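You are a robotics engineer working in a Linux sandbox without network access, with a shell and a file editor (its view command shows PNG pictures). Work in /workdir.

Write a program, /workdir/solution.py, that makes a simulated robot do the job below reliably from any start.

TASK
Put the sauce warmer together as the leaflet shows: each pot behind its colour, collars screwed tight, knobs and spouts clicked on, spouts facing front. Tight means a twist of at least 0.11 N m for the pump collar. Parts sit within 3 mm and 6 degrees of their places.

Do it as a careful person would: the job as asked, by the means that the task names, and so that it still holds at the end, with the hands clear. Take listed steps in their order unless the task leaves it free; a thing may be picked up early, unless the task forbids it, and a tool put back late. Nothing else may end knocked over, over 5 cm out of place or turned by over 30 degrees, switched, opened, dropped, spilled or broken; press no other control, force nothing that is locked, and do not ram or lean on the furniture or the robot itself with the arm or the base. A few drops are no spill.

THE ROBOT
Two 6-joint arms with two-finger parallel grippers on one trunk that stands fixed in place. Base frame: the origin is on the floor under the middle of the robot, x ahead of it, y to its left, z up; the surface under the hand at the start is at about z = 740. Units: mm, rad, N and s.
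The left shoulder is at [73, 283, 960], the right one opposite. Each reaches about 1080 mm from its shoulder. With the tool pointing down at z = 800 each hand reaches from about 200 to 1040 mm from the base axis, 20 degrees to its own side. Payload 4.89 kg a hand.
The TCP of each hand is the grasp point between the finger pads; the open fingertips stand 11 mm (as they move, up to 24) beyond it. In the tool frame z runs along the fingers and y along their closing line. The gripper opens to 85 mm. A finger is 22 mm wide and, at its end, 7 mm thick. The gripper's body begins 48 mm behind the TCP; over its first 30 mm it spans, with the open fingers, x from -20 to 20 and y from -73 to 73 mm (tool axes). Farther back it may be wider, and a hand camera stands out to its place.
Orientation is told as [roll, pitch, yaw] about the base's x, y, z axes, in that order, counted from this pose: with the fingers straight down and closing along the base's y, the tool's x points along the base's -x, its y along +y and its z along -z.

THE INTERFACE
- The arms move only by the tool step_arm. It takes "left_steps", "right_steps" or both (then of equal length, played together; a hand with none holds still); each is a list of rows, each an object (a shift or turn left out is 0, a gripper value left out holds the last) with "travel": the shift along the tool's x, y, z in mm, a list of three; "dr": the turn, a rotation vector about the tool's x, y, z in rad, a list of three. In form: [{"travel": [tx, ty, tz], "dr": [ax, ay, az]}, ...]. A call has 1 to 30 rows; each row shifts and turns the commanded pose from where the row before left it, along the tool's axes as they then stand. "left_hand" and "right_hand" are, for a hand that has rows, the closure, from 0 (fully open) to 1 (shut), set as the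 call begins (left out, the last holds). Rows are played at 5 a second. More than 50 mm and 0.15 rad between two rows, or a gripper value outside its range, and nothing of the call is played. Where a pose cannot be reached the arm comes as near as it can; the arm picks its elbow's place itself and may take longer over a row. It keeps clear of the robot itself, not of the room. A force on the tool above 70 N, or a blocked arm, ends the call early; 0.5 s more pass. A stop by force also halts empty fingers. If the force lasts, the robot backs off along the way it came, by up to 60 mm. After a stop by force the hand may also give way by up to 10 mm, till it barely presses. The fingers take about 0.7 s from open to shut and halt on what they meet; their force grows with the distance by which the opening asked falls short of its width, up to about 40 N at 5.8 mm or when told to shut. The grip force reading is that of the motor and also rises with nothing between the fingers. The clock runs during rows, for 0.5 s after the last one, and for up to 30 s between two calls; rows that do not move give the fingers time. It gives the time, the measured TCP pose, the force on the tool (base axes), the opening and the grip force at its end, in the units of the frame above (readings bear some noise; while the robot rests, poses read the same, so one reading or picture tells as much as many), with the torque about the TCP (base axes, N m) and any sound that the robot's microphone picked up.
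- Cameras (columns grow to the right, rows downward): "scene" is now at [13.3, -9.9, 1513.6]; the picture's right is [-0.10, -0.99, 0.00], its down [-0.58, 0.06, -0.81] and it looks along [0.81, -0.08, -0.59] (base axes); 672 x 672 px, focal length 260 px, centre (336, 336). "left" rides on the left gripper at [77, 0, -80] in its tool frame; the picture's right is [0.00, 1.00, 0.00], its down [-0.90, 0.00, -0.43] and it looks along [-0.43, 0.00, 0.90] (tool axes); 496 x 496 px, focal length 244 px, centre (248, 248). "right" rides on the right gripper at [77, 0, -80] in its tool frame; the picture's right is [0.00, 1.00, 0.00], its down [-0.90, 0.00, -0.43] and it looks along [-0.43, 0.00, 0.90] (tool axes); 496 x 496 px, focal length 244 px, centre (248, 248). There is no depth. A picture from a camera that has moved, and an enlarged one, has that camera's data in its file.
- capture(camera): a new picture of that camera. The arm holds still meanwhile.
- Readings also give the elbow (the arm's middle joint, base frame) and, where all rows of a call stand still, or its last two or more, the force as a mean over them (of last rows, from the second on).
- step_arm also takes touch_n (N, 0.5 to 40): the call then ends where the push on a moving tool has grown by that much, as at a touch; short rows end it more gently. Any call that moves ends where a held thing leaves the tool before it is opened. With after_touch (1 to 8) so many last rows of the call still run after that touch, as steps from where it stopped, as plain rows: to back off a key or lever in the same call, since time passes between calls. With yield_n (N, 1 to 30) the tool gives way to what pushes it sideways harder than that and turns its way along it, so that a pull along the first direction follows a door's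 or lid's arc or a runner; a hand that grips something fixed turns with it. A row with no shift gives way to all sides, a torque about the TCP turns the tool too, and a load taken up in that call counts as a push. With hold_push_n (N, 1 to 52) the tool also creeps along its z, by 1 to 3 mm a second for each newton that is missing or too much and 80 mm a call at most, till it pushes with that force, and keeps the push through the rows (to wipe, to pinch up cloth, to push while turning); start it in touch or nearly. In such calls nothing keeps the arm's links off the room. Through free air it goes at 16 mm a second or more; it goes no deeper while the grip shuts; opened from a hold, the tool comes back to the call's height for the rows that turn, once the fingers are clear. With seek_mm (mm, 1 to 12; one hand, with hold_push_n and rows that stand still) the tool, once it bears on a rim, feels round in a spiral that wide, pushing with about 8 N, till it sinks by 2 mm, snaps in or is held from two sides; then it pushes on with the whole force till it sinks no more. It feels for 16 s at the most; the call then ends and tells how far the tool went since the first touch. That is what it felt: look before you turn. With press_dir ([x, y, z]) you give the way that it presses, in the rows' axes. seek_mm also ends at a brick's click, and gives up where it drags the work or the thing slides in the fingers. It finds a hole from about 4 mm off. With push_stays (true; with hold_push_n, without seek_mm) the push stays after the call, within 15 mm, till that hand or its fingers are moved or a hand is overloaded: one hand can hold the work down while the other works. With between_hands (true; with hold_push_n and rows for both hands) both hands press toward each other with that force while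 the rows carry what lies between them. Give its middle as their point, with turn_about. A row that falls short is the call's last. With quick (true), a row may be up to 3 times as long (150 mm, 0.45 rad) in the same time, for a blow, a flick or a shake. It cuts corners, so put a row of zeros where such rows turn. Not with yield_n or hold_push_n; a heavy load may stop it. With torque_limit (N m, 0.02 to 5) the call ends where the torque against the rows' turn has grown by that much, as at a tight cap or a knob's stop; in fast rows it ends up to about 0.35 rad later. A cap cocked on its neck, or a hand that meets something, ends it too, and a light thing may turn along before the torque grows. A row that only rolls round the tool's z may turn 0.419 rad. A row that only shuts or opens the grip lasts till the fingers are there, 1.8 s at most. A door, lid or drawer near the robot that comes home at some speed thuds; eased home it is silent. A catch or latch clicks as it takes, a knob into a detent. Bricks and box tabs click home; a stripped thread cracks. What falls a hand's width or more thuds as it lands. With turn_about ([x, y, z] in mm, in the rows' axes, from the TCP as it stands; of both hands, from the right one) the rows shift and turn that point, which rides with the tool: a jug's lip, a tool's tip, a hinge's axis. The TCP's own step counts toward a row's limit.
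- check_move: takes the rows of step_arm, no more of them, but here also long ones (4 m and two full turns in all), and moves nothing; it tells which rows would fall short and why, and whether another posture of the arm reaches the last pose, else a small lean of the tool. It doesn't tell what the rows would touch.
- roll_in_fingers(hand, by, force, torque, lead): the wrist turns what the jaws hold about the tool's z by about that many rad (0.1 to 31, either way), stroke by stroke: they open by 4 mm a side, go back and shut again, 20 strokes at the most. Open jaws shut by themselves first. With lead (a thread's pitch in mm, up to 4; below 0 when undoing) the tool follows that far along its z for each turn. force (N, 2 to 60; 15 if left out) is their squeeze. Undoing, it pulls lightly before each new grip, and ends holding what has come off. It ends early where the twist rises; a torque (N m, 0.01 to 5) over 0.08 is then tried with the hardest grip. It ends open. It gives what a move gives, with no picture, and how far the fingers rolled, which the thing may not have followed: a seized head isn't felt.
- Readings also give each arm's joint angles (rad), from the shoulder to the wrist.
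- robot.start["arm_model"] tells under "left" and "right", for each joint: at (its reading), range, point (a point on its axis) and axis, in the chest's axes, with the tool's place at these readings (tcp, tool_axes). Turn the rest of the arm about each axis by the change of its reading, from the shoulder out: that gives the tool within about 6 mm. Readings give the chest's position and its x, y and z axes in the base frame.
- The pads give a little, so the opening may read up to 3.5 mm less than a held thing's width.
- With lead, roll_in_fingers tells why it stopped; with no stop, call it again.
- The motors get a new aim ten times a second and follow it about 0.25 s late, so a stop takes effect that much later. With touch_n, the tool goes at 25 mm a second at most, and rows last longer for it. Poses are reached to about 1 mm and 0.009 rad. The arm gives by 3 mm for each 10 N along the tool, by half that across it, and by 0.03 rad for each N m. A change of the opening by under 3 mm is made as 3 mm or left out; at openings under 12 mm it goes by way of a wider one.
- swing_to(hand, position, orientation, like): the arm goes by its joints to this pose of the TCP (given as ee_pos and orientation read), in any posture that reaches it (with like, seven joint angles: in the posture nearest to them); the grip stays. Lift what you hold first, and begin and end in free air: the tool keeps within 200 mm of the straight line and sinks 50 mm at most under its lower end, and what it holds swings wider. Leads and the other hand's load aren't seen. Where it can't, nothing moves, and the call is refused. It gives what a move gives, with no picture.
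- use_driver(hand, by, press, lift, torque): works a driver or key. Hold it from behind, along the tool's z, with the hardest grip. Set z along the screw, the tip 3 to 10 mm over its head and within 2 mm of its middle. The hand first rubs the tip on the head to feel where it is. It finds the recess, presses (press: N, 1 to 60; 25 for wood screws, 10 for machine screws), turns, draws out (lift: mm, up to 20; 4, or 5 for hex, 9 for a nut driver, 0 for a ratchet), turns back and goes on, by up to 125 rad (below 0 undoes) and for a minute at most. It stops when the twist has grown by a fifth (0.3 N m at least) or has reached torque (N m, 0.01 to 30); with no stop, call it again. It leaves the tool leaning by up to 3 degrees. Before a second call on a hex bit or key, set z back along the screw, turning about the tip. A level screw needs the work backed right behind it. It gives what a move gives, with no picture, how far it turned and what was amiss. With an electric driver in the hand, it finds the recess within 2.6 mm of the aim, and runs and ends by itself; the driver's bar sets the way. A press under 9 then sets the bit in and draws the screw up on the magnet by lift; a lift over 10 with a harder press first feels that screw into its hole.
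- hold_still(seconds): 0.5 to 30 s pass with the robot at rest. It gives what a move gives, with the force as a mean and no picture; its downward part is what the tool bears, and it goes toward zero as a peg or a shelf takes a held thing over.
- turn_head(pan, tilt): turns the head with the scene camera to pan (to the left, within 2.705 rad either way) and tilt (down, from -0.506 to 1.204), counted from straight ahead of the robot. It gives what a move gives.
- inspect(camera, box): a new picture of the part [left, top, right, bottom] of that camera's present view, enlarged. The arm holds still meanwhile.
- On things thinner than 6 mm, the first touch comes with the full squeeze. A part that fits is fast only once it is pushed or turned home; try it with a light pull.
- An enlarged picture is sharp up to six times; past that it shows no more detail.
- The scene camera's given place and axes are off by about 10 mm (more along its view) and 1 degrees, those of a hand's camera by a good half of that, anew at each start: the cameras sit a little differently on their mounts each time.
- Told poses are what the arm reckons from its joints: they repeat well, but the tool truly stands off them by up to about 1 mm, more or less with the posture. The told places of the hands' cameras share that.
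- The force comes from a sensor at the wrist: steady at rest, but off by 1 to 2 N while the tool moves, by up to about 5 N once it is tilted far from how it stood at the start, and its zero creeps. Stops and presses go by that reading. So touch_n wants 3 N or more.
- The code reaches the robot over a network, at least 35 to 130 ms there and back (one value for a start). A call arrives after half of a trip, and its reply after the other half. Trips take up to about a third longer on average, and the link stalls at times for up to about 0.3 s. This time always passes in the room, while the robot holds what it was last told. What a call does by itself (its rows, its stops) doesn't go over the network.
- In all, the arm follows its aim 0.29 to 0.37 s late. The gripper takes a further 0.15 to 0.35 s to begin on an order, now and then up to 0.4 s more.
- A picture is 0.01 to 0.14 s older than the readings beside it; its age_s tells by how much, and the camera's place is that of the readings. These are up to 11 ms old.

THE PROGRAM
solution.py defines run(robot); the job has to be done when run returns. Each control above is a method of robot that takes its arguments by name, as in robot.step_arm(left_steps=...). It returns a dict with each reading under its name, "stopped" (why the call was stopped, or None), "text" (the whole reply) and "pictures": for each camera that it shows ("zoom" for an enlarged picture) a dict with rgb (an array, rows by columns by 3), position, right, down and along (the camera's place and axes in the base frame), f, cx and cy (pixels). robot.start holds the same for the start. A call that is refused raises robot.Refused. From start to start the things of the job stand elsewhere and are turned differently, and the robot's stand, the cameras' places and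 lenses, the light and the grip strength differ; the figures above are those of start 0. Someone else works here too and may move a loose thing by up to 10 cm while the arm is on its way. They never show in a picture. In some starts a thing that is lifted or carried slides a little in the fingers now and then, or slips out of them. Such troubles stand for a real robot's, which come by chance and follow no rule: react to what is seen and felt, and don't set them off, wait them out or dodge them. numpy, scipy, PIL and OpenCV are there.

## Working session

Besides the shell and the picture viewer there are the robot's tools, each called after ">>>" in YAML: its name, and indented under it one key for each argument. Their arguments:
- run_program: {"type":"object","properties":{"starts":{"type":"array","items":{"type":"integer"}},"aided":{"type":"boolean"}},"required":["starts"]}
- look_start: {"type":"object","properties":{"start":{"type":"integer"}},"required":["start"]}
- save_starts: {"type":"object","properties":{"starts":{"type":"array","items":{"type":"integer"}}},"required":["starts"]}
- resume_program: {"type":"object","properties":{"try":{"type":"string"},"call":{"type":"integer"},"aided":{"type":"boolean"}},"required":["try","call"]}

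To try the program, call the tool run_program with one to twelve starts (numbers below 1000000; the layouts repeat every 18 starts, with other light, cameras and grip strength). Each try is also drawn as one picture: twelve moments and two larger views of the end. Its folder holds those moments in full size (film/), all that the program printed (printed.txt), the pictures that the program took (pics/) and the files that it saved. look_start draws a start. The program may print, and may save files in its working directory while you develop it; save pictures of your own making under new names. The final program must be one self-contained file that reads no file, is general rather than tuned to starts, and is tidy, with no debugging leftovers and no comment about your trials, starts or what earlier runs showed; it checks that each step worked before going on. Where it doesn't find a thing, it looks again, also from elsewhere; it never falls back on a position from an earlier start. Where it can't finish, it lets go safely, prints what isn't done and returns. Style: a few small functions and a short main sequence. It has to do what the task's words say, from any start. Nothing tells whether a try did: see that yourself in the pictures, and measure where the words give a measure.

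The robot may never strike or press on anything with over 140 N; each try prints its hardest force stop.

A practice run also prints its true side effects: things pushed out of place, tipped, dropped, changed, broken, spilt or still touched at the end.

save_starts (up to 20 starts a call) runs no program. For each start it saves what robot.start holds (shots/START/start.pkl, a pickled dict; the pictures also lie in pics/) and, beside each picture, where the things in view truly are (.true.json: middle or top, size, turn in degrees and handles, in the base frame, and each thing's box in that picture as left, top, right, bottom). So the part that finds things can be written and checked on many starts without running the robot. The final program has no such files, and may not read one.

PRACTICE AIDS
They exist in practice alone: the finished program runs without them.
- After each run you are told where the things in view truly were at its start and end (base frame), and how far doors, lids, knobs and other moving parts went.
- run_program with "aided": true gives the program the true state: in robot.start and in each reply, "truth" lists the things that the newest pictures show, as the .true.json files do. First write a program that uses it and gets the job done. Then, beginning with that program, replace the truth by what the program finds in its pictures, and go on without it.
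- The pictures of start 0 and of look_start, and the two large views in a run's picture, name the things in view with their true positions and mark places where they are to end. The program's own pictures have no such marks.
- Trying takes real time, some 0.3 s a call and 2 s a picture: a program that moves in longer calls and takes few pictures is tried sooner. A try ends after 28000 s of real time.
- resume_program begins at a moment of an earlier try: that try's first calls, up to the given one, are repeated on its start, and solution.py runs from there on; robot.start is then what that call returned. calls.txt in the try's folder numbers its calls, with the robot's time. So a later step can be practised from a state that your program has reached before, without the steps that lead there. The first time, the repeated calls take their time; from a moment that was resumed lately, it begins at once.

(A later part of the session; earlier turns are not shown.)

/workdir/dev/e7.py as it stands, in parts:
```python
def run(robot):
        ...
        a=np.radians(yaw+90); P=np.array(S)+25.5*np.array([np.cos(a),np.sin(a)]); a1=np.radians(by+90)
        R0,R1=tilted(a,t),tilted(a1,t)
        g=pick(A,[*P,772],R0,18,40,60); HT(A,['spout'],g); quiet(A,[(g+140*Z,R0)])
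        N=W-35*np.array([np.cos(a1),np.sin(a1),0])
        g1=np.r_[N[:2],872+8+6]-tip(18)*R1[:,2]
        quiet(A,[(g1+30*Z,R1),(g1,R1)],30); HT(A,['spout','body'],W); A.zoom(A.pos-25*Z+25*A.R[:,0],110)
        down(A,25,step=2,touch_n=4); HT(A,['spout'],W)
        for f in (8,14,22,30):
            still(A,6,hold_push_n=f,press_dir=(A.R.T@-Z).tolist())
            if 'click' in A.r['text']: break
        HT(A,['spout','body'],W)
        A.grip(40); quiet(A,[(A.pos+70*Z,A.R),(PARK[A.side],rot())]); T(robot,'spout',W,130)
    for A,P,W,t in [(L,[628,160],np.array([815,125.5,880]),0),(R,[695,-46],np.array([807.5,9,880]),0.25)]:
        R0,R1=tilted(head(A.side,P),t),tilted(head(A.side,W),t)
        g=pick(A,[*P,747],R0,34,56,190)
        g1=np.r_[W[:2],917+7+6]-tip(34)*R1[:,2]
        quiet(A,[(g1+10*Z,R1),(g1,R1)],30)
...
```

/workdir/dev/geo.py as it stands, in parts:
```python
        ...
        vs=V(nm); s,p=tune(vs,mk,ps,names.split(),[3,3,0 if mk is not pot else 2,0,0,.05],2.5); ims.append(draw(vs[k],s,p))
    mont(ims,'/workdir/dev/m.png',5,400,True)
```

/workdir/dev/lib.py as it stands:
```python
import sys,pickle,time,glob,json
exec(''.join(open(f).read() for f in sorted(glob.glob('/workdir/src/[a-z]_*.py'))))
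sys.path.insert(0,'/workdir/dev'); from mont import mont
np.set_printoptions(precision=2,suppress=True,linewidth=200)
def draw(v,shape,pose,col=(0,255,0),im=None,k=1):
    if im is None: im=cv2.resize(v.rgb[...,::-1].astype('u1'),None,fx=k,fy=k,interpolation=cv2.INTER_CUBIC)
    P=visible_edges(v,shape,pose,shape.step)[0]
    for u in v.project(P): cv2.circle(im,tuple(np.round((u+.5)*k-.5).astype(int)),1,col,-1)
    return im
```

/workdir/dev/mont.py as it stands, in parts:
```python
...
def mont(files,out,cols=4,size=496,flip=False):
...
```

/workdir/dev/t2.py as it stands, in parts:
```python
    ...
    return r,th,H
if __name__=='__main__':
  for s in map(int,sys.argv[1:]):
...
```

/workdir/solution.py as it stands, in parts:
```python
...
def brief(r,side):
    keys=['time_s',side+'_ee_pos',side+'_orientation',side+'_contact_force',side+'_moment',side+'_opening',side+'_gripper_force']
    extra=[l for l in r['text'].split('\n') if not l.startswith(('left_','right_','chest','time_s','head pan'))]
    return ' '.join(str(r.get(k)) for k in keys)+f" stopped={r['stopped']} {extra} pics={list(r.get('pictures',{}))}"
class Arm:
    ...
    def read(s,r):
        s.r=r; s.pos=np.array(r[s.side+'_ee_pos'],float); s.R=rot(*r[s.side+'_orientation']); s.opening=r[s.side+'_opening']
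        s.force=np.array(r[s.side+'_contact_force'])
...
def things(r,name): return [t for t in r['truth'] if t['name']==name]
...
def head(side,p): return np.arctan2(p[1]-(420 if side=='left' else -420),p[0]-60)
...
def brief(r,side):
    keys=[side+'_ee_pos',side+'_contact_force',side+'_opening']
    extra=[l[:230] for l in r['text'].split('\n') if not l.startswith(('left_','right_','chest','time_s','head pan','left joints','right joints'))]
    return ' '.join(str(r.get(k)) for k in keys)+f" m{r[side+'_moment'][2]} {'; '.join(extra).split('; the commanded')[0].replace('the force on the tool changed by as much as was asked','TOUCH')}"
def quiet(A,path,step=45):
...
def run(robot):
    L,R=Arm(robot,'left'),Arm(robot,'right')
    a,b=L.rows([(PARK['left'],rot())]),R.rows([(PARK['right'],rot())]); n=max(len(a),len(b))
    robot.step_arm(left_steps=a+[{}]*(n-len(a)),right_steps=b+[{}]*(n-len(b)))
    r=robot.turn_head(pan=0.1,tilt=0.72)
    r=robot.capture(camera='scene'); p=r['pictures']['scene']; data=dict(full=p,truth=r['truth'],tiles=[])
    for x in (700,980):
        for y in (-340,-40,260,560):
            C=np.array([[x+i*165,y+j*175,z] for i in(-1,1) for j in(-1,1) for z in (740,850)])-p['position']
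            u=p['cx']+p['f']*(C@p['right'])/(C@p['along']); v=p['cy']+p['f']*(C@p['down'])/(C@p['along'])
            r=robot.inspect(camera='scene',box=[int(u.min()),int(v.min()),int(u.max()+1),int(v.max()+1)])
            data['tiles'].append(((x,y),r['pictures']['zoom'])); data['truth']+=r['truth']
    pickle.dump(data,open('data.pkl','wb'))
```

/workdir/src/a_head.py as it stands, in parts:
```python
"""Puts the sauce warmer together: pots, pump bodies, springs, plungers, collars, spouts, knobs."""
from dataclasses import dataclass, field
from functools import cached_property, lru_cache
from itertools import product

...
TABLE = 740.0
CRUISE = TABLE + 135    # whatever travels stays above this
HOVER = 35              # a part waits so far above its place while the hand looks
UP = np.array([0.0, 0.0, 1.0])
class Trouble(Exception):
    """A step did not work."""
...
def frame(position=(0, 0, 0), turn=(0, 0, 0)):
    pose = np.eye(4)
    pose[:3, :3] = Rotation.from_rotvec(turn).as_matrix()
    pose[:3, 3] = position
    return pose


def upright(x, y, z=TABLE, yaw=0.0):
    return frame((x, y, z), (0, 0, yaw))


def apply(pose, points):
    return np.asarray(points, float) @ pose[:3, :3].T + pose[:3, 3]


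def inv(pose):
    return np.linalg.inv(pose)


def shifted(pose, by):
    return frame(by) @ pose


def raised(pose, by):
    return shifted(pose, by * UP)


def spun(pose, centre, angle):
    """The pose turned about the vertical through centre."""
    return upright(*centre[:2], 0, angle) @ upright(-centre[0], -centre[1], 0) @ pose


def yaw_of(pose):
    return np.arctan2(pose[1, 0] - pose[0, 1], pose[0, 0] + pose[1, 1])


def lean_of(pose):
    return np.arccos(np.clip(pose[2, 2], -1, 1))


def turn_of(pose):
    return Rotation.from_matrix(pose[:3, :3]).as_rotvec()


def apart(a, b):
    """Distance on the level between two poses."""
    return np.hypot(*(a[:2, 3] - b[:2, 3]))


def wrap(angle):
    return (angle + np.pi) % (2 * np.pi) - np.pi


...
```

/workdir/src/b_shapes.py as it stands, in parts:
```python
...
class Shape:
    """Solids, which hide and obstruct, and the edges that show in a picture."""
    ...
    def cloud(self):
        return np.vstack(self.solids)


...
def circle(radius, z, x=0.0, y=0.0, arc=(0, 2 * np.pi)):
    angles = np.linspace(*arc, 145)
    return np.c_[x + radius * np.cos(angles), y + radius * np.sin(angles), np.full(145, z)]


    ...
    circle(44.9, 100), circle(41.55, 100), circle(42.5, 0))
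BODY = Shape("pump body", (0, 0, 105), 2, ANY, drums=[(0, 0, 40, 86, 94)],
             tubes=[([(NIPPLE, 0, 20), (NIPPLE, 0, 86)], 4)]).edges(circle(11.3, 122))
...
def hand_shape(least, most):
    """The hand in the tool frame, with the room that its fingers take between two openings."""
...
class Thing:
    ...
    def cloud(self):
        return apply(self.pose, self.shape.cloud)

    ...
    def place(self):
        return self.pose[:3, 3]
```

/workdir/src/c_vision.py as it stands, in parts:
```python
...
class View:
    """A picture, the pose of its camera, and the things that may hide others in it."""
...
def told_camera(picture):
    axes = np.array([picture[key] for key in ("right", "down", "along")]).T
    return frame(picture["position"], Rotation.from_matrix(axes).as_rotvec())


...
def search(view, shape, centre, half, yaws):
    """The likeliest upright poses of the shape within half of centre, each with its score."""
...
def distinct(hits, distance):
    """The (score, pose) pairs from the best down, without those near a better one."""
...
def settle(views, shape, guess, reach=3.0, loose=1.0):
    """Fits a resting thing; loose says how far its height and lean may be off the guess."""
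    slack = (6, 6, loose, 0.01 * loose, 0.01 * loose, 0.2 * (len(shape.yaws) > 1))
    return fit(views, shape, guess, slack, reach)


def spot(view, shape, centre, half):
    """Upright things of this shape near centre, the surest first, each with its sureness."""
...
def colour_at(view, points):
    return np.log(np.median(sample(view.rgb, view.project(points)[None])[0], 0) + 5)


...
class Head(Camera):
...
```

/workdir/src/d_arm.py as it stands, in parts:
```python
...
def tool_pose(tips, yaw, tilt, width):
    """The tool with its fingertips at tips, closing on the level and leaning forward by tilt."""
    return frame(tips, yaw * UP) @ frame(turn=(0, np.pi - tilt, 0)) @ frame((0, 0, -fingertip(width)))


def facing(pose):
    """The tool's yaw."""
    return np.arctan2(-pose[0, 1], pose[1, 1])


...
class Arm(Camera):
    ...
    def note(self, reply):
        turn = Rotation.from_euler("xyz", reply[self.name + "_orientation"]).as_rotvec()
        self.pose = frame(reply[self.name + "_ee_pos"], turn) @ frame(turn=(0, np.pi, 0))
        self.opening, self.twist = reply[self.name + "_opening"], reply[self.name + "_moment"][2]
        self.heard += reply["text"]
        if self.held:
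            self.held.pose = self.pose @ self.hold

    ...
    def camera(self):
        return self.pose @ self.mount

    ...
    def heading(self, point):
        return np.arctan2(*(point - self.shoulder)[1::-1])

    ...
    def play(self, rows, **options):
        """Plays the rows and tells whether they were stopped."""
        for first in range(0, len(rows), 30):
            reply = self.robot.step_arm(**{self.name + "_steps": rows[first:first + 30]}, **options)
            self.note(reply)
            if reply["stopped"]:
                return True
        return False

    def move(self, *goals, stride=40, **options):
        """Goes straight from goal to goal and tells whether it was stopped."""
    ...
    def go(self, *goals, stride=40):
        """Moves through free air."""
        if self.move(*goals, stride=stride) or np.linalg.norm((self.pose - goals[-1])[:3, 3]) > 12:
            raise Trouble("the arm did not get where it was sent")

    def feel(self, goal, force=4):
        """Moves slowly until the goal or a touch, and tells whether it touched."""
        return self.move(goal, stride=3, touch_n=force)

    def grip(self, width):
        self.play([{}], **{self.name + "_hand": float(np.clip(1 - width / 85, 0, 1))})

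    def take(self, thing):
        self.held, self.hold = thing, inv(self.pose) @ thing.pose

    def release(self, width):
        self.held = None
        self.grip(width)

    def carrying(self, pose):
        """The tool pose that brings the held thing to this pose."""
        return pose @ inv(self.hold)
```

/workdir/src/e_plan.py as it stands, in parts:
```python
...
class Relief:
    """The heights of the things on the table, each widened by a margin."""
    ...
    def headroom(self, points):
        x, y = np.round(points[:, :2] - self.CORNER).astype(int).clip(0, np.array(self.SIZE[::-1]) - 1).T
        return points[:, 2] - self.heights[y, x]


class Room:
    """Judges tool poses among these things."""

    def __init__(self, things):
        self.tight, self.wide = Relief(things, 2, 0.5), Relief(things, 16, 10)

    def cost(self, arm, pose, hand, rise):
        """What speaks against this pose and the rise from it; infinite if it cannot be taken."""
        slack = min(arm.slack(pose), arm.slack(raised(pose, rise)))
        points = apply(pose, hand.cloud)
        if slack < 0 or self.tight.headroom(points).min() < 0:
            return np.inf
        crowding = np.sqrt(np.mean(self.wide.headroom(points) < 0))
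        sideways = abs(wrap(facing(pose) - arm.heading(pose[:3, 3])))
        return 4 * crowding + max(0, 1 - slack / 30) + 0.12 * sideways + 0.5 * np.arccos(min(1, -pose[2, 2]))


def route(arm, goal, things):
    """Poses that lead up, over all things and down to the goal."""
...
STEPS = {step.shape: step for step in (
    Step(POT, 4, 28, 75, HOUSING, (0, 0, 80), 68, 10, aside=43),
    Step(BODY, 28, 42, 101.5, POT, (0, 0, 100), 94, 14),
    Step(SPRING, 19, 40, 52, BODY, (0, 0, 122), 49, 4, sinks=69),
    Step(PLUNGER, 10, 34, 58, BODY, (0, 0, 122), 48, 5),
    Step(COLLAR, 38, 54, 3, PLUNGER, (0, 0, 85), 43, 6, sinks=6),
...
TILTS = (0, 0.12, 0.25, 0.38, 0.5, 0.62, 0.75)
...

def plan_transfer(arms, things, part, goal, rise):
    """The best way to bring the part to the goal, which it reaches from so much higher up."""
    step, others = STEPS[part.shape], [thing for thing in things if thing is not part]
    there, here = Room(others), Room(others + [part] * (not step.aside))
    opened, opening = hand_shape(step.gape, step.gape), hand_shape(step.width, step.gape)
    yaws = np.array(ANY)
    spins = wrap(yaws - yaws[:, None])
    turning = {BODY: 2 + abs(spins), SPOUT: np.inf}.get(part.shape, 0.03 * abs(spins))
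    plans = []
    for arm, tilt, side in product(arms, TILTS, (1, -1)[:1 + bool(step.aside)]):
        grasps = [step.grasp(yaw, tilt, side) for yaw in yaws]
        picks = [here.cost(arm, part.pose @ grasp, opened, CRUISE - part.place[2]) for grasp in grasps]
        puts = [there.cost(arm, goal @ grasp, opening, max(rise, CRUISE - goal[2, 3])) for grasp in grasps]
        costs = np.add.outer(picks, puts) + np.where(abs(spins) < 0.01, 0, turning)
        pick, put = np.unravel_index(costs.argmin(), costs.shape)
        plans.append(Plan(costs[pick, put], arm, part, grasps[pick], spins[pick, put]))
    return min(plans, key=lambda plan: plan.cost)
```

```bash
cd /workdir && python3 - <<'E'
s=open('/workdir/src/e_plan.py').read()
s=s.replace('''    """Judges tool poses among these things."""

    def __init__(self, things):
        self.tight, self.wide = Relief(things, 2, 0.5), Relief(things, 16, 10)
''','''    """Judges tool poses among these things; the hand has to come near those that are close."""

    def __init__(self, things, close):
        self.tight = Relief(things, 2, 0.5)
        self.wide = Relief([thing for thing in things if thing not in close], 16, 10)
''')
s=s.replace('''def plan_transfer(arms, things, part, goal, rise):
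    """The best way to bring the part to the goal, which it reaches from so much higher up."""
    step, others = STEPS[part.shape], [thing for thing in things if thing is not part]
    there, here = Room(others), Room(others + [part] * (not step.aside))
''','''def plan_transfer(arms, things, part, goal, close=()):
    """The best way to bring the part to the goal."""
    step, others = STEPS[part.shape], [thing for thing in things if thing is not part]
    there, here = Room(others, close), Room(others + [part] * (not step.aside), [part])
    rise = max(step.depth + HOVER, CRUISE - goal[2, 3])
''').replace("opening, max(rise, CRUISE - goal[2, 3]))","opening, rise)")
s+='''

def plan_stroke(arms, things, close, part, low, by):
    """The arm, its grasp and the angle for turning a seated part as far toward by as one stroke can."""
    step = replace(STEPS[part.shape], low=low)
    start, sweep = Room(things, close), Room([thing for thing in things if thing is not part], close)
    hand, pace = hand_shape(step.gape, step.gape), 0.2 * np.sign(by)
    strokes = []
    for arm, tilt in product(arms, TILTS[:5]):
        grasps = [step.grasp(arm.heading(part.place) + pace * i - yaw_of(part.pose), tilt) for i in range(-13, 14)]
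        costs = np.array([sweep.cost(arm, part.pose @ grasp, hand, 75) for grasp in grasps] + [np.inf])
        for i, grasp in enumerate(grasps):
            angle = min(abs(by), 0.2 * (np.isinf(costs[i:]).argmax() - 1))
            if angle > 0 and np.isfinite(start.cost(arm, part.pose @ grasp, hand, 0)):
                cost = costs[i:i + int(angle / 0.2) + 1].mean() + 3 * tilt - 1.5 * np.log(angle)
                strokes.append((cost, arm, grasp, angle * np.sign(by)))
    if not strokes:
        raise Trouble(f"there is no room to turn the {part.shape.name}")
    return min(strokes, key=lambda stroke: stroke[0])[1:]
'''
open('/workdir/src/e_plan.py','w').write(s)
s=open('/workdir/src/a_head.py').read()
s=s.replace("dataclass, field","dataclass, field, replace")
open('/workdir/src/a_head.py','w').write(s)
E
cat > src/f_survey.py <<'E'


# ---------------------------------------------------------------- the bench and what stands on it

@dataclass(eq=False)
class Well:
    name: str
    y: float
    parts: dict
    colour: np.ndarray = None    # of its label


class Bench:
    def __init__(self, robot):
        self.arms = [Arm(robot, "left"), Arm(robot, "right")]
        self.head = Head(robot)
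        self.things, self.phantoms, self.wells, self.housing = [], [], [], None

    @property
    def seated(self):
        return [part for well in self.wells for part in well.parts.values()]

    def loose(self, shape):
        return [thing for thing in self.things if thing.shape is shape and thing not in self.seated]

    def lacks(self, shape):
        return sum(thing.shape is shape for thing in self.things) < 2

    def travel(self, arm, goal):
        self.park(but=arm)
        arm.go(*route(arm, goal, self.things))

    def park(self, but=None):
        for arm in self.arms:
            if arm is not but and apart(arm.pose, arm.home) > 20:
                arm.go(*route(arm, arm.home, self.things))

    def look(self, arm, *subjects, margin=8):
        """A picture of these things by the arm's camera."""
        return arm.look(np.vstack([thing.cloud for thing in subjects]), self.things + [arm.hand], margin)


def region(centre, half):
    return centre + np.array(list(product((-half, half), (-half, half), (0, 110))))


def vantage(arm, point, turn, tilt, distance):
    """The tool pose from which the hand's camera sees the point."""
    pose = tool_pose(point, arm.heading(point) + turn, tilt, 0)
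    return shifted(pose, point - apply(pose, arm.mount[:3, 3] + distance * np.array([-0.34, 0, 0.94])))


def find_housing(bench):
    centre = np.array([840, 80, TABLE])
    view = bench.head.look(region(centre, 420))
    sureness, pose = spot(view, HOUSING, centre, 300)[0]
    if sureness < SURE:
        raise Trouble("the housing is not to be seen")
    bench.housing = Thing(HOUSING, pose)
    bench.things = [bench.housing]
    bench.wells = [Well(name, y, {HOUSING: bench.housing}) for name, y in zip(("left", "right"), WELLS)]
    view.blockers = list(bench.things)
    bench.things += [Thing(LEAFLET, pose) for _, pose in spot(view, LEAFLET, pose[:3, 3] + (180, 0, 0), 120)[:1]]


def calibrate_hand(bench, arm):
    """Finds the camera's true mounting, and the housing's pose, from several views of the housing."""
    housing, views = bench.housing, []
    for turn, tilt in ((0, 0.3), (0.9, 0.35), (0, 0.8), (-0.9, 0.35)):
        poses = (vantage(arm, housing.place + 70 * UP, turn, tilt + more, 290) for more in (0, 0.15, 0.3))
        bench.travel(arm, max(poses, key=lambda pose: min(arm.slack(pose), 5)))
        views.append(arm.look(housing.cloud, [arm.hand], margin=20))
    pose = spot(views[0], HOUSING, np.r_[housing.place[:2], TABLE], 60)[0][1]
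    for reach in (14, 5, 2):
        pose, quality = fit(views, HOUSING, upright(*pose[:2, 3], TABLE, yaw_of(pose)), (9, 9, 1, 0, 0, 0.1), reach,
                            mount_slack=(6, 6, 6, 0.012, 0.012, 0.012))
    if quality < 0.7:
        raise Trouble("the views of the housing do not agree")
    housing.pose, arm.mount = pose, inv(arm.pose) @ views[-1].camera


def calibrate_head(bench):
    """Corrects the scene camera by the housing's known pose, and reads the labels' colours."""
    bench.park()
    housing = bench.housing
    view = bench.head.look(housing.cloud, margin=50)
    seen = spot(view, HOUSING, np.r_[housing.place[:2], TABLE], 60)[0][1]
    view.camera = shifted(view.camera, housing.place - seen[:3, 3])
    for reach in (6, 2):
        fit([view], HOUSING, housing.pose, np.zeros(6), reach, mount_slack=(15, 15, 15, 0.02, 0.02, 0.02))
    bench.head.camera = view.camera
    for well in bench.wells:
        well.colour = colour_at(view, apply(housing.pose, [(-69, well.y + y, z) for y in (-30, 0, 30) for z in (35, 57)]))


def outlooks(bench):
    """Pictures of the table, each with its middle: first the scene camera's, then the hands', place by place."""
    bench.park()
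    tiles = [np.array([x, y, TABLE]) for x in (700, 980) for y in (-340, -40, 260, 560)]
    yield [(centre, bench.head.look(region(centre, 165), margin=0)) for centre in tiles]
    behind = bench.housing.place + (110, 0, 0)
    stations = [behind + (x, y, 0) for x in (0, -260) for y in (0, 220, -220, 440, -440)]
    for centre in stations:
        options = [(arm, vantage(arm, centre, turn, tilt, 340)) for tilt in (0, 0.15, 0.3, 0.45, 0.6) for turn in (0, 0.7, -0.7)
                   for arm in sorted(bench.arms, key=lambda arm: abs(arm.heading(centre)))]
        for arm, pose in [(arm, pose) for arm, pose in options if arm.slack(pose) > 0][:1]:
            bench.travel(arm, pose)
            yield [(centre, arm.look(region(centre, 150), [arm.hand], margin=0))]


def sightings(bench, centre, view, shape):
    """Where the view seems to show this shape: on the draining blocks or on the table."""
    seats = {PLUNGER: [(0, 0, 4)], SPOUT: [(0, 52, 24), (0, -52, 24)]}.get(shape)
    if not seats:
        return spot(view, shape, centre, 170)
    fits = [max((settle([view], shape, block.pose @ frame(seat), loose=0)[::-1] for seat in seats), key=lambda hit: hit[0])
            for block in bench.loose(BLOCK) if np.abs(block.place - centre).max() < 170]
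    return [(0.8 * quality, pose) for quality, pose in fits]


def gather(bench, sights, shape):
    """Notes the things of this shape that the pictures show and that are not known yet."""
    hits = []
    for centre, view in sights:
        view.blockers += [thing for thing in bench.things if thing not in view.blockers]
        hits += [(sureness, pose, view) for sureness, pose in sightings(bench, centre, view, shape) if sureness > SURE]
    for _, pose, view in sorted(hits, key=lambda hit: -hit[0]):
        thing = Thing(shape, pose, colour_at(view, apply(pose, circle(43, 100))))
        taken = Relief([other for other in bench.things + bench.phantoms if other.shape is not BLOCK], 2)
        if bench.lacks(shape) and np.mean(taken.headroom(thing.cloud) < -1) < 0.25:
            bench.things.append(thing)


def take_stock(bench):
    """Looks, from ever new places, until two of each part are known."""
    for sights in outlooks(bench):
        for shape in (POT, BODY, BLOCK, COLLAR, KNOB, PLUNGER, SPOUT, SPRING):
            if bench.lacks(shape):
                gather(bench, sights, shape)
        if not any(map(bench.lacks, STEPS)):
            return


def survey(bench):
    bench.park()
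    find_housing(bench)
    for arm in bench.arms:
        calibrate_hand(bench, arm)
    calibrate_head(bench)
    take_stock(bench)
E
cat > src/g_work.py <<'E'


# ---------------------------------------------------------------- fetching and fitting the parts

def refit(views, thing, reach=3.0):
    """Brings a resting thing's pose up to date and tells whether the pictures show it there."""
    for view in views:
        view.blockers = [other for other in view.blockers if other is not thing]
    pose, quality = settle(views, thing.shape, thing.pose, reach)
    for _, guess in search(views[0], thing.shape, thing.place, 12, [yaw_of(thing.pose)])[:2 * (quality < 0.8)]:
        pose, quality = max((pose, quality), settle(views, thing.shape, guess, reach), key=lambda result: result[1])
    for view in views:
        view.blockers.append(thing)
    if quality > GOOD:
        thing.pose = pose
    return quality > GOOD


def see_held(bench, arm):
    """Measures how the part really lies in the fingers."""
    part = arm.held
    view = bench.look(arm, part, margin=12)
    view.blockers = [arm.hand]
    slack = (2, 2, 3, 0.04, 0.04, 0.08 * (len(part.shape.yaws) > 1))
    fits = [fit([view], part.shape, raised(part.pose, -slide), slack, 3) for slide in (0, 4, 8, 13)]
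    pose, quality = max(fits, key=lambda result: result[1])
    if quality < GOOD:
        raise Trouble(f"the {part.shape.name} is not as it should be in the fingers")
    part.pose = pose
    arm.take(part)


def check_grip(arm):
    step = STEPS[arm.held.shape]
    if not step.width - 3 < arm.opening < step.width + 9:
        raise Trouble(f"the fingers do not hold the {step.shape.name}")


def pick_up(bench, plan):
    arm, part, step = plan.arm, plan.part, STEPS[plan.part.shape]
    arm.grip(step.gape)
    clear = part.shape.cloud[:, 2].max() - step.low + 14
    bench.travel(arm, raised(part.pose @ plan.grasp, clear + 60))
    for height in (clear, None):
        if not refit([bench.look(arm, part, margin=20)], part, 5):
            bench.things.remove(part)
            raise Trouble(f"the {part.shape.name} is no longer there")
        arm.go(raised(part.pose @ plan.grasp, clear), stride=25)
    if arm.feel(part.pose @ plan.grasp):
        raise Trouble(f"the fingers met something beside the {part.shape.name}")
    arm.grip(0)
    arm.take(part)
    check_grip(arm)
    arm.go(raised(arm.pose, 30), stride=12)


def entry(well, step):
    """The pose of the part as it first meets the one that takes it."""
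    mouth = np.add(step.mouth, (0, well.y * (step.into is HOUSING), 0))
    return upright(*apply(well.parts[step.into].pose, mouth), yaw_of(well.parts[HOUSING].pose))


def see_pump(bench, arm, well, *shapes):
    """Brings these parts of the well up to date."""
    parts = [well.parts[shape] for shape in shapes]
    views = [bench.look(arm, *parts)]
    if HOUSING in shapes:
        views.append(bench.head.look(bench.housing.cloud, views[0].blockers))
    for part in parts:
        if not refit(views, part):
            raise Trouble(f"the {well.name} {part.shape.name} is not where it should be")


def line_up(bench, arm, well, spin):
    """Holds the part just over its place, and gives the pose that it has there."""
    step = STEPS[arm.held.shape]
    bench.travel(arm, arm.carrying(raised(entry(well, step), HOVER) @ frame(turn=spin * UP)))
    check_grip(arm)
    see_held(bench, arm)
    see_pump(bench, arm, well, *{PLUNGER: (BODY, PLUNGER)}.get(step.into, (step.into,)))
    start = entry(well, step) @ frame(turn=spin * UP)
    arm.go(arm.carrying(raised(start, 12)), stride=12)
    arm.go(arm.carrying(raised(start, 5)), stride=12)
    return start


def put_in(bench, arm, well, spin):
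    part, step = arm.held, STEPS[arm.held.shape]
    for _ in range(3):
        start = line_up(bench, arm, well, spin)
        end = raised(start, -step.depth)
        if step.shape is COLLAR:
            end[:2, 3] = well.parts[BODY].place[:2]
        arm.heard = ""
        arm.feel(arm.carrying(raised(end, -2 * (step.shape is not SPRING))))
        if start[2, 3] - part.place[2] > 4 and step.push > 4:
            arm.move(raised(arm.pose, end[2, 3] - part.place[2] - 0.65 * step.push), stride=1.5, touch_n=step.push)
        if part.place[2] - end[2, 3] < 2.5:
            break
        arm.go(arm.carrying(raised(start, HOVER)), stride=10)
    else:
        raise Trouble(f"the {step.shape.name} does not go in")
    arm.release(step.gape)
    part.pose = raised(end, -step.sinks * (step.shape is SPRING))
    well.parts[step.shape] = part
    arm.go(raised(arm.pose, 60), stride=20)
    if step.shape is not SPRING:
        see_pump(bench, arm, well, step.shape)


def stroke(bench, well, shape, low, by, pace=0.14, **options):
    """Turns a seated part by up to this angle, and tells whether the twist stopped the hand."""
    part, step, body = well.parts[shape], STEPS[shape], well.parts[BODY]
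    part.pose = upright(*part.place, yaw_of(part.pose))
    arm, grasp, angle = plan_stroke(bench.arms, bench.things, well.parts.values(), part, low + body.place[2] - part.place[2], by)
    arm.grip(step.gape)
    bench.travel(arm, raised(part.pose @ grasp, 45))
    see_pump(bench, arm, well, *{BODY, shape})
    if arm.feel(upright(*part.place, yaw_of(part.pose)) @ grasp):
        raise Trouble(f"the fingers met something beside the {shape.name}")
    arm.grip(0)
    if abs(arm.opening - step.width) > 3:
        raise Trouble(f"the fingers do not hold the {shape.name}")
    up, level, before = arm.pose[2, :3], arm.pose[2, 3], facing(arm.pose)
    if "hold_push_n" in options:
        options["press_dir"] = (-up).tolist()
        arm.play([{}] * 3, hold_push_n=options["hold_push_n"], press_dir=options["press_dir"])
    count = int(np.ceil(abs(angle) / pace))
    pivot = apply(inv(arm.pose), np.r_[part.place[:2], level])
    stopped = arm.play([{"dr": (up * angle / count).tolist()}] * count, turn_about=pivot.tolist(), **options)
    arm.ease()
    arm.release(step.gape)
    if "hold_push_n" not in options:
        body.pose = spun(body.pose, body.place, wrap(facing(arm.pose) - before))
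    arm.go(raised(arm.pose, 50), stride=20)
    see_pump(bench, arm, well, *{BODY, shape})
    return stopped


def face_front(bench, well, shape, low):
    """Turns the pump, held by this part, until its nipple faces the front."""
    for _ in range(8):
        off = wrap(yaw_of(bench.housing.pose) - yaw_of(well.parts[BODY].pose))
        if abs(off) < 0.025:
            return
        stroke(bench, well, shape, low, off)
    raise Trouble("the pump does not turn to the front")


def tighten(bench, well):
    """Runs the collar down, then turns it tight while the push keeps the pump from turning along."""
    for _ in range(18):
        if (stroke(bench, well, COLLAR, 117, -5, hold_push_n=8, torque_limit=0.085)
                and stroke(bench, well, COLLAR, 112, -1.0, 0.03, hold_push_n=17, torque_limit=0.18)):
            return
    raise Trouble("the collar does not get tight")


def choose(bench, step, well):
    """Plans which loose part goes into this well, leaving a fitting one for the other."""
    if not bench.loose(step.shape):
        raise Trouble(f"a {step.shape.name} is nowhere to be seen")
    wells = [well] + [other for other in bench.wells if other is not well and step.shape not in other.parts]

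    def transfer(part, into):
        goal = raised(entry(into, step), -step.depth)
        return plan_transfer(bench.arms, bench.things, part, goal, into.parts.values())

    def cost(plans):
        if step.shape is POT:
            return sum(np.square(plan.part.colour - into.colour).sum() for plan, into in zip(plans, wells))
        return sum(min(plan.cost, 100) for plan in plans)

    return min((list(map(transfer, parts, wells)) for parts in permutations(bench.loose(step.shape))), key=cost)[0]


def install(bench, step, well):
    if bench.lacks(step.shape):
        take_stock(bench)
    plan = choose(bench, step, well)
    if np.isinf(plan.cost):
        raise Trouble(f"no hand can bring the {step.shape.name} to its place")
    pick_up(bench, plan)
    put_in(bench, plan.arm, well, plan.spin)


def finish(bench, step, well):
    if step.shape is BODY:
        face_front(bench, well, BODY, 101.5)
    if step.shape is COLLAR:
        tighten(bench, well)
        face_front(bench, well, COLLAR, 112)


def let_go(bench):
    for arm in bench.arms:
        arm.release(50)
        arm.move(raised(arm.pose, 60), stride=15)


def persist(bench, action, *details):
    for tries_left in (3, 2, 1, 0):
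        try:
            return action(bench, *details)
        except Trouble as trouble:
            print(f"{trouble}.")
            if not tries_left or any(arm.held for arm in bench.arms):
                raise


def run(robot):
    bench = Bench(robot)
    try:
        persist(bench, survey)
        for step, well in product(STEPS.values(), bench.wells):
            persist(bench, install, step, well)
            persist(bench, finish, step, well)
    except Trouble as trouble:
        print(f"Not done: {trouble}.")
        let_go(bench)
    bench.park()
E
python3 - <<'E'
s=open('/workdir/src/a_head.py').read()
s=s.replace("import product","import permutations, product").replace("UP = np","SURE = 0.38             # least sureness for a thing found by a search\nGOOD = 0.55             # least share of an outline that has to lie on edges\nUP = np")
open('/workdir/src/a_head.py','w').write(s)
s=open('/workdir/src/d_arm.py').read()
s=s.replace("""        self.opening, self.twist = reply[self.name + "_opening"], reply[self.name + "_moment"][2]
""","""        self.opening, self.push = reply[self.name + "_opening"], reply[self.name + "_contact_force"][2]
""")
s=s.replace('''    def grip(self''','''    def ease(self):
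        """Takes the push off."""
        if self.push > 3:
            self.move(raised(self.pose, 0.5 * self.push), stride=4)

    def grip(self''')
s=s.replace("""        self.held = None
        self.grip(width)""","""        self.ease()
        self.held = None
        self.grip(width)""")
open('/workdir/src/d_arm.py','w').write(s)
s=open('/workdir/src/g_work.py').read()
s=s.replace("    arm.ease()\n","")
open('/workdir/src/g_work.py','w').write(s)
E
cat > dev/debug.py <<'E'


# ================================================================ development wrapper (not part of the final program)
import pickle, traceback, os, re, sys
np.set_printoptions(precision=2, suppress=True, linewidth=200)
DBG = dict(n=0, t=0, truth=[], views=0, calls=0, bench=None)
def log(*a):
    with open('log.txt', 'a') as f: print(f"[{DBG['calls']}|{DBG['t']:.0f}]", *a, file=f)
def pz(p): return f"({p[0,3]:.1f},{p[1,3]:.1f},{p[2,3]:.1f} y{np.degrees(yaw_of(p)):.1f} l{np.degrees(lean_of(p)):.1f})"
KEYS = {'housing': 'housing', 'pot': ' pot', 'pump body': 'body', 'spring': 'spring', 'plunger': 'plunger', 'collar': 'collar', 'spout': 'spout', 'knob': 'knob'}
def truth_of(shape, pose):
    ts = [t for t in DBG['truth'] if KEYS.get(shape.name, '?') in t['name']]
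    if not ts: return ''
    c = apply(pose, (-25.5 if shape is SPOUT else 0, 0, shape.cloud[:, 2].max() / 2))
    t = min(ts, key=lambda t: np.linalg.norm(c[:2] - t['centre'][:2]))
    return f" | T d({c[0]-t['centre'][0]:.1f},{c[1]-t['centre'][1]:.1f},{pose[2,3]-t['foot_top_z'][0]:.1f}) y{(t['yaw']+270)%360-180:.0f} l{t['tilt']}"
class Spy:
    def __init__(s, robot): s.robot = robot; s.start = robot.start; s.Refused = robot.Refused
    def __getattr__(s, name):
        def call(**kw):
            r = getattr(s.robot, name)(**kw); DBG['calls'] += 1; DBG['t'] = r.get('time_s', DBG['t'])
            if r.get('truth'): DBG['truth'] = r['truth']
            if name == 'step_arm':
                side = 'left' if 'left_steps' in kw else 'right'
                extra = [l[:200] for l in r['text'].split('\n') if not l.startswith(('left_', 'right_', 'chest', 'time_s', 'head pan', 'left joints', 'right joints', 'stops so far: 0'))]
                extra = '; '.join(extra).split('; the commanded')[0].replace('the force on the tool changed by as much as was asked', 'TOUCH')
                opts = {k: (round(v, 2) if isinstance(v, float) else v) for k, v in kw.items() if not k.endswith('_steps') and not isinstance(v, list)}
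                log('   .', side[0], len(kw[side + '_steps']), *(f'{k.split("_")[-1 if "hand" in k else 0]}={v}' for k, v in opts.items()), r[side + '_ee_pos'], 'F', r[side + '_contact_force'], 'M', r[side + '_moment'][2], 'w', r[side + '_opening'], extra)
            return r
        return call
def keep(views, shape, guess, pose, tag):
    DBG['views'] += 1
    d = dict(tag=tag, shape=shape.name, guess=guess, pose=pose, views=[dict(png=cv2.imencode('.png', v.rgb.astype('u1'))[1], f=v.f, centre=v.centre, camera=v.camera,
        blockers=[(b.shape.name, b.shape.boxes if b.shape.name == 'hand' else None, b.pose) for b in v.blockers]) for v in views])
    os.makedirs('v', exist_ok=True); pickle.dump(d, open(f"v/{DBG['views']:03d}.pkl", 'wb')); return DBG['views']
_fit = fit
def fit(views, shape, guess, slack, reach=3.0, mount_slack=None):
    pose, q = _fit(views, shape, guess, slack, reach, mount_slack)
    DBG.setdefault('fits', []).append((q, [copy.copy(v) for v in views], guess, pose))
    for v in DBG['fits'][-1][1]: v.blockers = list(v.blockers)
    DBG['fits'] = DBG['fits'][-40:]
    if mount_slack is not None and reach == 2: log('calib', keep(views, shape, guess, pose, 'calib'), pz(pose), f'q{q:.2f}', truth_of(shape, pose))
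    return pose, q
import copy
def traced(name, thing_of):
    inner = globals()[name]
    def outer(*a, **k):
        DBG['fits'] = []; thing = thing_of(*a); before = thing.pose.copy()
        try: return inner(*a, **k)
        finally:
            if DBG['fits']:
                q, views, guess, pose = max(DBG['fits'], key=lambda f: f[0])
                log(' ', name, thing.shape.name, keep(views, thing.shape, before, pose, name), pz(pose), 'moved', pose[:3, 3] - before[:3, 3], f'q{q:.2f}', truth_of(thing.shape, pose))
    globals()[name] = outer
traced('refit', lambda views, thing, *a: thing); traced('see_held', lambda bench, arm, *a: arm.held)
def announced(name, text):
    inner = globals()[name]
    def outer(*a, **k):
        log('>', name, text(*a, **k))
        try: return inner(*a, **k)
        except Trouble as t:
            if not hasattr(t, 'seen'): log('!!! TROUBLE', t); t.seen = 1
            raise
    globals()[name] = outer
def _install(b, step, well):
    if DBG.get('last') != (step.shape, well.name): DBG['last'] = (step.shape, well.name); save_state(b, step, well)
    return f'{step.shape.name} {well.name}'
def save_state(b, step, well):
    pickle.dump(dict(things=[(t.shape.name, t.pose, t.colour, [w.name for w in b.wells if t in w.parts.values()]) for t in b.things], mounts=[a.mount for a in b.arms], head=b.head.camera,
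        colours=[w.colour for w in b.wells], calls=DBG['calls'], step=step.shape.name, well=well.name), open(f"state_{DBG['calls']}.pkl", 'wb'))
announced('install', _install)
announced('survey', lambda b: '')
announced('pick_up', lambda b, p: f'{p.arm.name} cost {p.cost:.1f} tilt {np.arccos(min(1,-p.grasp[2,2])):.2f} yaw {facing(p.part.pose@p.grasp):.2f} spin {p.spin:.2f} {pz(p.part.pose)}')
announced('stroke', lambda b, w, s, low, by, *a, **k: f'{s.name} by {by:.2f} {k.get("torque_limit","")}')
_gather = gather
def gather(bench, sights, shape):
    before = list(bench.things); DBG['sure'] = []
    if DBG.get('sights') is not sights: DBG['sights'] = sights; log('sights', [keep([v], shape, upright(*c), upright(*c), 'sight') for c, v in sights])
    _gather(bench, sights, shape)
    log('gather', shape.name, *(pz(t.pose) for t in bench.things if t not in before), [round(float(s), 2) for s, _ in distinct(DBG['sure'], 20)[:4]])
_sightings = sightings
def sightings(*a):
    r = _sightings(*a); DBG['sure'] += r; return r
_Bench = Bench
def Bench(robot):
    DBG['bench'] = _Bench(robot); return DBG['bench']
_run = run
def run(robot):
    try: _run(Spy(robot))
    except BaseException: log('!!! CRASH', traceback.format_exc()); raise
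    log('END')
E
cat > dev/build.sh <<'E'
#!/bin/bash
cd /workdir; if [ "$1" = final ]; then cat src/[a-z]_*.py > solution.py; else cat src/[a-z]_*.py dev/debug.py $1 > solution.py; fi; python3 -c "import ast;ast.parse(open('solution.py').read())" && wc -l solution.py
E
chmod +x dev/build.sh; dev/build.sh
cat > dev/t3.py <<'E'
exec(open('/workdir/dev/lib.py').read())
D=pickle.load(open('/workdir/runs/010_start0/data.pkl','rb')); rng=np.random.default_rng(0)
for side,idx in (('left',(0,2,3,1)),('right',(26,28,29,27))):
  for trial in range(4):
    M=frame(rng.normal(0,3,3),rng.normal(0,.006,3)) if trial else np.eye(4)
    views=[View(D[i]['pic'],told_camera(D[i]['pic'])@M) for i in idx]
    pose=spot(views[0],HOUSING,np.array([820,55,740.]),60)[0][1]
    for reach in (14,5,2): pose,q=fit(views,HOUSING,upright(*pose[:2,3],TABLE,yaw_of(pose)),(9,9,1,0,0,.1),reach,mount_slack=(6,6,6,.012,.012,.012))
    M=inv(told_camera(D[idx[0]]['pic']))@views[0].camera; print(side,pose[:3,3],round(np.degrees(yaw_of(pose)),2),round(q,2),M[:3,3],turn_of(M)*1e3)
p=D[31]['pic']; v=View(p,told_camera(p)); t0=time.time()
h=spot(v,HOUSING,np.array([840,80,740.]),300); print([(round(s,2),p[:3,3]) for s,p in h],time.time()-t0)
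print([(round(s,2),p[:3,3],yaw_of(p)) for s,p in spot(v,LEAFLET,h[0][1][:3,3]+(180,0,0),120)])
E
python3 dev/t3.py
```

```text
1128 solution.py
left [812.37  66.85 739.66] -3.27 0.96 [-1.74 -3.75 -0.96] [-2.76  0.5   7.34]
left [812.37  66.85 739.66] -3.27 0.96 [-1.73 -3.75 -0.96] [-2.76  0.48  7.36]
left [812.37  66.85 739.66] -3.27 0.96 [-1.73 -3.75 -0.96] [-2.76  0.46  7.37]
left [812.37  66.85 739.66] -3.27 0.96 [-1.75 -3.75 -0.96] [-2.76  0.52  7.33]
right [811.38  68.06 740.79] -3.12 0.95 [ 2.46  1.33 -6.69] [-7.22  5.19  3.38]
right [811.38  68.06 740.79] -3.12 0.95 [ 2.49  1.34 -6.69] [-7.2   5.09  3.47]
right [811.38  68.06 740.79] -3.12 0.95 [ 2.49  1.33 -6.69] [-7.22  5.11  3.45]
right [811.38  68.06 740.79] -3.12 0.95 [ 2.46  1.33 -6.69] [-7.21  5.2   3.38]
[(np.float32(0.86), array([792.03,  77.3 , 740.  ]))] 4.190202236175537
[(np.float32(0.7), array([952.58,  86.79, 740.  ]), np.float64(-0.060369787453707614)), (np.float32(0.45), array([952.16,  49.35, 740.  ]), np.float64(0.17576556217524109)), (np.float32(0.38), array([940.45,  66.86, 740.  ]), np.float64(0.008050156243911494))]
```

>>> run_program:
  starts: [0,9]
  aided: true

```text
start 0: the program ran to its end; ended at 209 s after 84 calls; force stops 0; side effects: none; picture: runs/012_start0/film.png
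truly, at the start (base frame, mm): sauce warmer housing middle [811.0, 67.0, 780.0], turned -93.0 degrees; brown sauce pot middle [838.0, -174.0, 790.0], turned -8.0 degrees; pump body middle [955.0, 479.0, 801.0], turned -169.0 degrees; pump spring middle [782.0, 273.0, 775.0], turned 81.0 degrees; plunger middle [729.0, 293.0, 786.0], turned -93.0 degrees; orange sauce pot middle [895.0, 273.0, 790.0], turned -92.0 degrees; pump body middle [987.0, -325.0, 801.0], turned -73.0 degrees; pump spring middle [825.0, -324.0, 775.0], turned 171.0 degrees; plunger middle [732.0, -180.0, 786.0], turned -100.0 degrees; pump collar middle [692.0, 165.0, 748.0], turned -90.0 degrees; spout middle [706.0, 346.0, 785.0], turned -93.0 degrees; pump knob middle [628.0, 160.0, 753.0], turned -137.0 degrees; pump collar middle [644.0, 38.0, 748.0], turned -68.0 degrees; spout middle [698.0, -227.0, 785.0], turned -100.0 degrees; pump knob middle [695.0, -46.0, 753.0], turned -79.0 degrees; draining block middle [732.0, -180.0, 768.0], turned -100.0 degrees
truly, at the end (base frame, mm): sauce warmer housing middle [811.0, 67.0, 780.0], turned -93.0 degrees; brown sauce pot middle [838.0, -174.0, 790.0], turned -8.0 degrees; pump body middle [955.0, 479.0, 801.0], turned -169.0 degrees; pump spring middle [782.0, 273.0, 775.0], turned 81.0 degrees; plunger middle [729.0, 293.0, 786.0], turned -93.0 degrees; orange sauce pot middle [895.0, 273.0, 790.0], turned -92.0 degrees; pump body middle [987.0, -325.0, 801.0], turned -73.0 degrees; pump spring middle [825.0, -324.0, 775.0], turned 171.0 degrees; plunger middle [732.0, -180.0, 786.0], turned -100.0 degrees; pump collar middle [692.0, 165.0, 748.0], turned -90.0 degrees; spout middle [706.0, 346.0, 785.0], turned -93.0 degrees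; pump knob middle [628.0, 160.0, 753.0], turned -137.0 degrees; pump collar middle [644.0, 38.0, 748.0], turned -68.0 degrees; spout middle [698.0, -227.0, 785.0], turned -100.0 degrees; pump knob middle [695.0, -46.0, 753.0], turned -79.0 degrees
the views of the housing do not agree.
the views of the housing do not agree.
the views of the housing do not agree.
the views of the housing do not agree.
Not done: the views of the housing do not agree.

start 9: the program ran to its end; ended at 125 s after 48 calls; force stops 0; side effects: none; picture: runs/012_start9/film.png
truly, at the start (base frame, mm): sauce warmer housing middle [876.0, 48.0, 780.0], turned -76.0 degrees; brown sauce pot middle [916.0, -160.0, 790.0], turned -93.0 degrees; pump body middle [946.0, 426.0, 801.0], turned 91.0 degrees; pump spring middle [698.0, 53.0, 775.0], turned 171.0 degrees; plunger middle [840.0, 304.0, 786.0], turned -87.0 degrees; orange sauce pot middle [978.0, 291.0, 790.0], turned -84.0 degrees; pump body middle [993.0, -316.0, 801.0], turned 87.0 degrees; pump spring middle [735.0, -409.0, 775.0], turned 117.0 degrees; plunger middle [770.0, -242.0, 786.0], turned -89.0 degrees; pump collar middle [705.0, 124.0, 748.0], turned -180.0 degrees; spout middle [812.0, 354.0, 785.0], turned -87.0 degrees; pump knob middle [684.0, 189.0, 753.0], turned -134.0 degrees; pump collar middle [702.0, -53.0, 748.0], turned -72.0 degrees; spout middle [745.0, -294.0, 785.0], turned -89.0 degrees; pump knob middle [694.0, -139.0, 753.0], turned -95.0 degrees; draining block middle [840.0, 304.0, 768.0], turned -87.0 degrees
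truly, at the end (base frame, mm): sauce warmer housing middle [876.0, 48.0, 780.0], turned -76.0 degrees; brown sauce pot middle [916.0, -160.0, 790.0], turned -93.0 degrees; pump body middle [946.0, 426.0, 801.0], turned 91.0 degrees; pump spring middle [698.0, 53.0, 775.0], turned 171.0 degrees; plunger middle [840.0, 304.0, 786.0], turned -87.0 degrees; orange sauce pot middle [978.0, 291.0, 790.0], turned -84.0 degrees; pump body middle [993.0, -316.0, 801.0], turned 87.0 degrees; pump spring middle [735.0, -409.0, 775.0], turned 117.0 degrees; plunger middle [770.0, -242.0, 786.0], turned -89.0 degrees; pump collar middle [705.0, 124.0, 748.0], turned -180.0 degrees; spout middle [812.0, 354.0, 785.0], turned -87.0 degrees; pump knob middle [684.0, 189.0, 753.0], turned -134.0 degrees; pump collar middle [702.0, -53.0, 748.0], turned -72.0 degrees; spout middle [745.0, -294.0, 785.0], turned -89.0 degrees; pump knob middle [694.0, -139.0, 753.0], turned -95.0 degrees
the views of the housing do not agree.
the views of the housing do not agree.
the views of the housing do not agree.
the views of the housing do not agree.
Not done: the views of the housing do not agree.
```

```bash
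cd /workdir && cat > dev/show.py <<'E'
exec(open('/workdir/dev/lib.py').read())
SH={s.name:s for s in (HOUSING,POT,BODY,SPRING,PLUNGER,COLLAR,SPOUT,KNOB,BLOCK,LEAFLET)}
def load(run,n):
    d=pickle.load(open(glob.glob(f'/workdir/runs/{run}/v/{int(n):03d}.pkl')[0],'rb')); vs=[]
    for v in d['views']:
        vs.append(View(dict(rgb=cv2.imdecode(v['png'],1),f=v['f'],cx=v['centre'][0]+.5,cy=v['centre'][1]+.5),v['camera'],[Thing(SH.get(n) or Shape('hand',boxes=b),p) for n,b,p in v['blockers']]))
    return d,vs,SH[d['shape']]
if __name__=='__main__':
    cols,size=int(sys.argv[1]),int(sys.argv[2]); ims=[]
    for a in sys.argv[3:]:
        if '_' in a: run=a; continue
        d,vs,sh=load(run,a)
        for v in vs:
            v.blockers=[b for b in v.blockers if not(b.shape is sh and apart(b.pose,d['pose'])<8)]
            im=draw(v,sh,d['pose']) if d['tag']!='sight' else v.rgb[...,::-1].astype('u1')
            im=np.ascontiguousarray(im[::-1,::-1] if v.eye[2]<1400 else im); cv2.putText(im,f"{a} {d['tag']} {sh.name}",(4,20),0,.7,(0,255,255),2); ims.append(im)
    mont(ims,'/workdir/dev/m.png',cols,size)
E
head -20 runs/012_start0/log.txt | cut -c1-220;  head -12 runs/012_start9/log.txt | cut -c1-220; python3 dev/show.py 4 400 012_start0 1 2 012_start9 1
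```

```text
[2|1] > survey 
[3|5]    . l 14 [379.8, 600.1, 1054.2] F [0.8, -0.1, 0.1] M -0.03 w 85.2 
[4|9]    . r 17 [379.7, -599.5, 1053.9] F [0.4, 0.3, 0.1] M 0.0 w 85.2 
[6|19]    . l 21 [720.7, 109.4, 987.4] F [-0.1, 0.3, -0.5] M 0.01 w 85.2 
[8|22]    . l 12 [713.7, 38.3, 983.8] F [0.5, 0.7, -0.3] M -0.03 w 85.2 
[10|26]    . l 15 [651.9, 141.4, 927.7] F [0.5, 0.0, -0.2] M 0.03 w 85.2 
[12|29]    . l 15 [772.0, 161.2, 984.2] F [-0.7, -0.5, -0.2] M 0.03 w 85.2 
[13|29] calib 1 (811.3,67.1,739.1 y-3.5 l0.0) q0.99  | T d(0.3,0.1,-0.9) y-3 l0
[14|35]    . l 21 [379.6, 600.3, 1053.1] F [0.2, -0.2, 0.3] M -0.02 w 85.2 
[15|40]    . r 25 [746.9, 24.4, 986.7] F [-0.4, -0.4, -0.4] M 0.02 w 85.2 
[17|44]    . r 12 [804.4, -18.7, 982.8] F [0.1, 0.2, 0.0] M 0.01 w 85.2 
[19|47]    . r 15 [683.3, -17.6, 928.4] F [-0.2, 0.3, -0.6] M 0.01 w 85.2 
[21|51]    . r 15 [729.7, 94.3, 982.5] F [-0.1, -0.4, -0.6] M 0.02 w 85.2 
[22|51] calib 2 (811.4,62.8,740.0 y-4.8 l0.0) q0.00  | T d(0.4,-4.2,0.0) y-3 l0
[22|51] !!! TROUBLE the views of the housing do not agree
[22|51] > survey 
[23|57]    . r 26 [379.9, -600.1, 1054.9] F [0.1, 0.4, -0.1] M -0.02 w 85.2 
[25|67]    . l 21 [727.5, 110.0, 989.4] F [0.6, 0.5, -0.4] M -0.03 w 85.2 
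[27|70]    . l 12 [716.8, 40.6, 985.9] F [0.9, 0.9, -0.5] M -0.02 w 85.2 
[29|74]    . l 15 [655.0, 141.3, 933.1] F [0.1, 0.2, -0.1] M 0.02 w 85.2 
[2|1] > survey 
[3|5]    . l 15 [379.6, 600.6, 1053.9] F [-0.2, -0.6, 0.2] M 0.0 w 85.1 
[4|9]    . r 17 [380.2, -599.5, 1054.7] F [0.2, 0.0, 0.5] M 0.0 w 85.1 
[6|20]    . l 23 [818.5, 81.1, 988.3] F [0.1, 0.3, 1.1] M -0.03 w 85.1 
[8|23]    . l 12 [814.4, 8.9, 984.0] F [-0.8, -0.1, 1.4] M -0.01 w 85.1 
[10|27]    . l 15 [748.6, 111.7, 930.0] F [0.2, -0.7, 0.9] M 0.06 w 85.1 
[12|30]    . l 15 [866.7, 134.1, 983.8] F [-0.9, -1.0, -1.2] M 0.03 w 85.1 
[13|30] calib 1 (882.8,45.8,740.0 y14.1 l0.0) q0.00  | T d(6.8,-2.2,0.0) y14 l0
[13|30] !!! TROUBLE the views of the housing do not agree
[13|30] > survey 
[14|36]    . l 23 [379.1, 598.7, 1056.0] F [-0.3, -0.1, 0.4] M -0.01 w 85.1 
[16|47]    . l 23 [818.1, 80.6, 987.0] F [-0.2, -0.4, 0.1] M 0.01 w 85.1 
```

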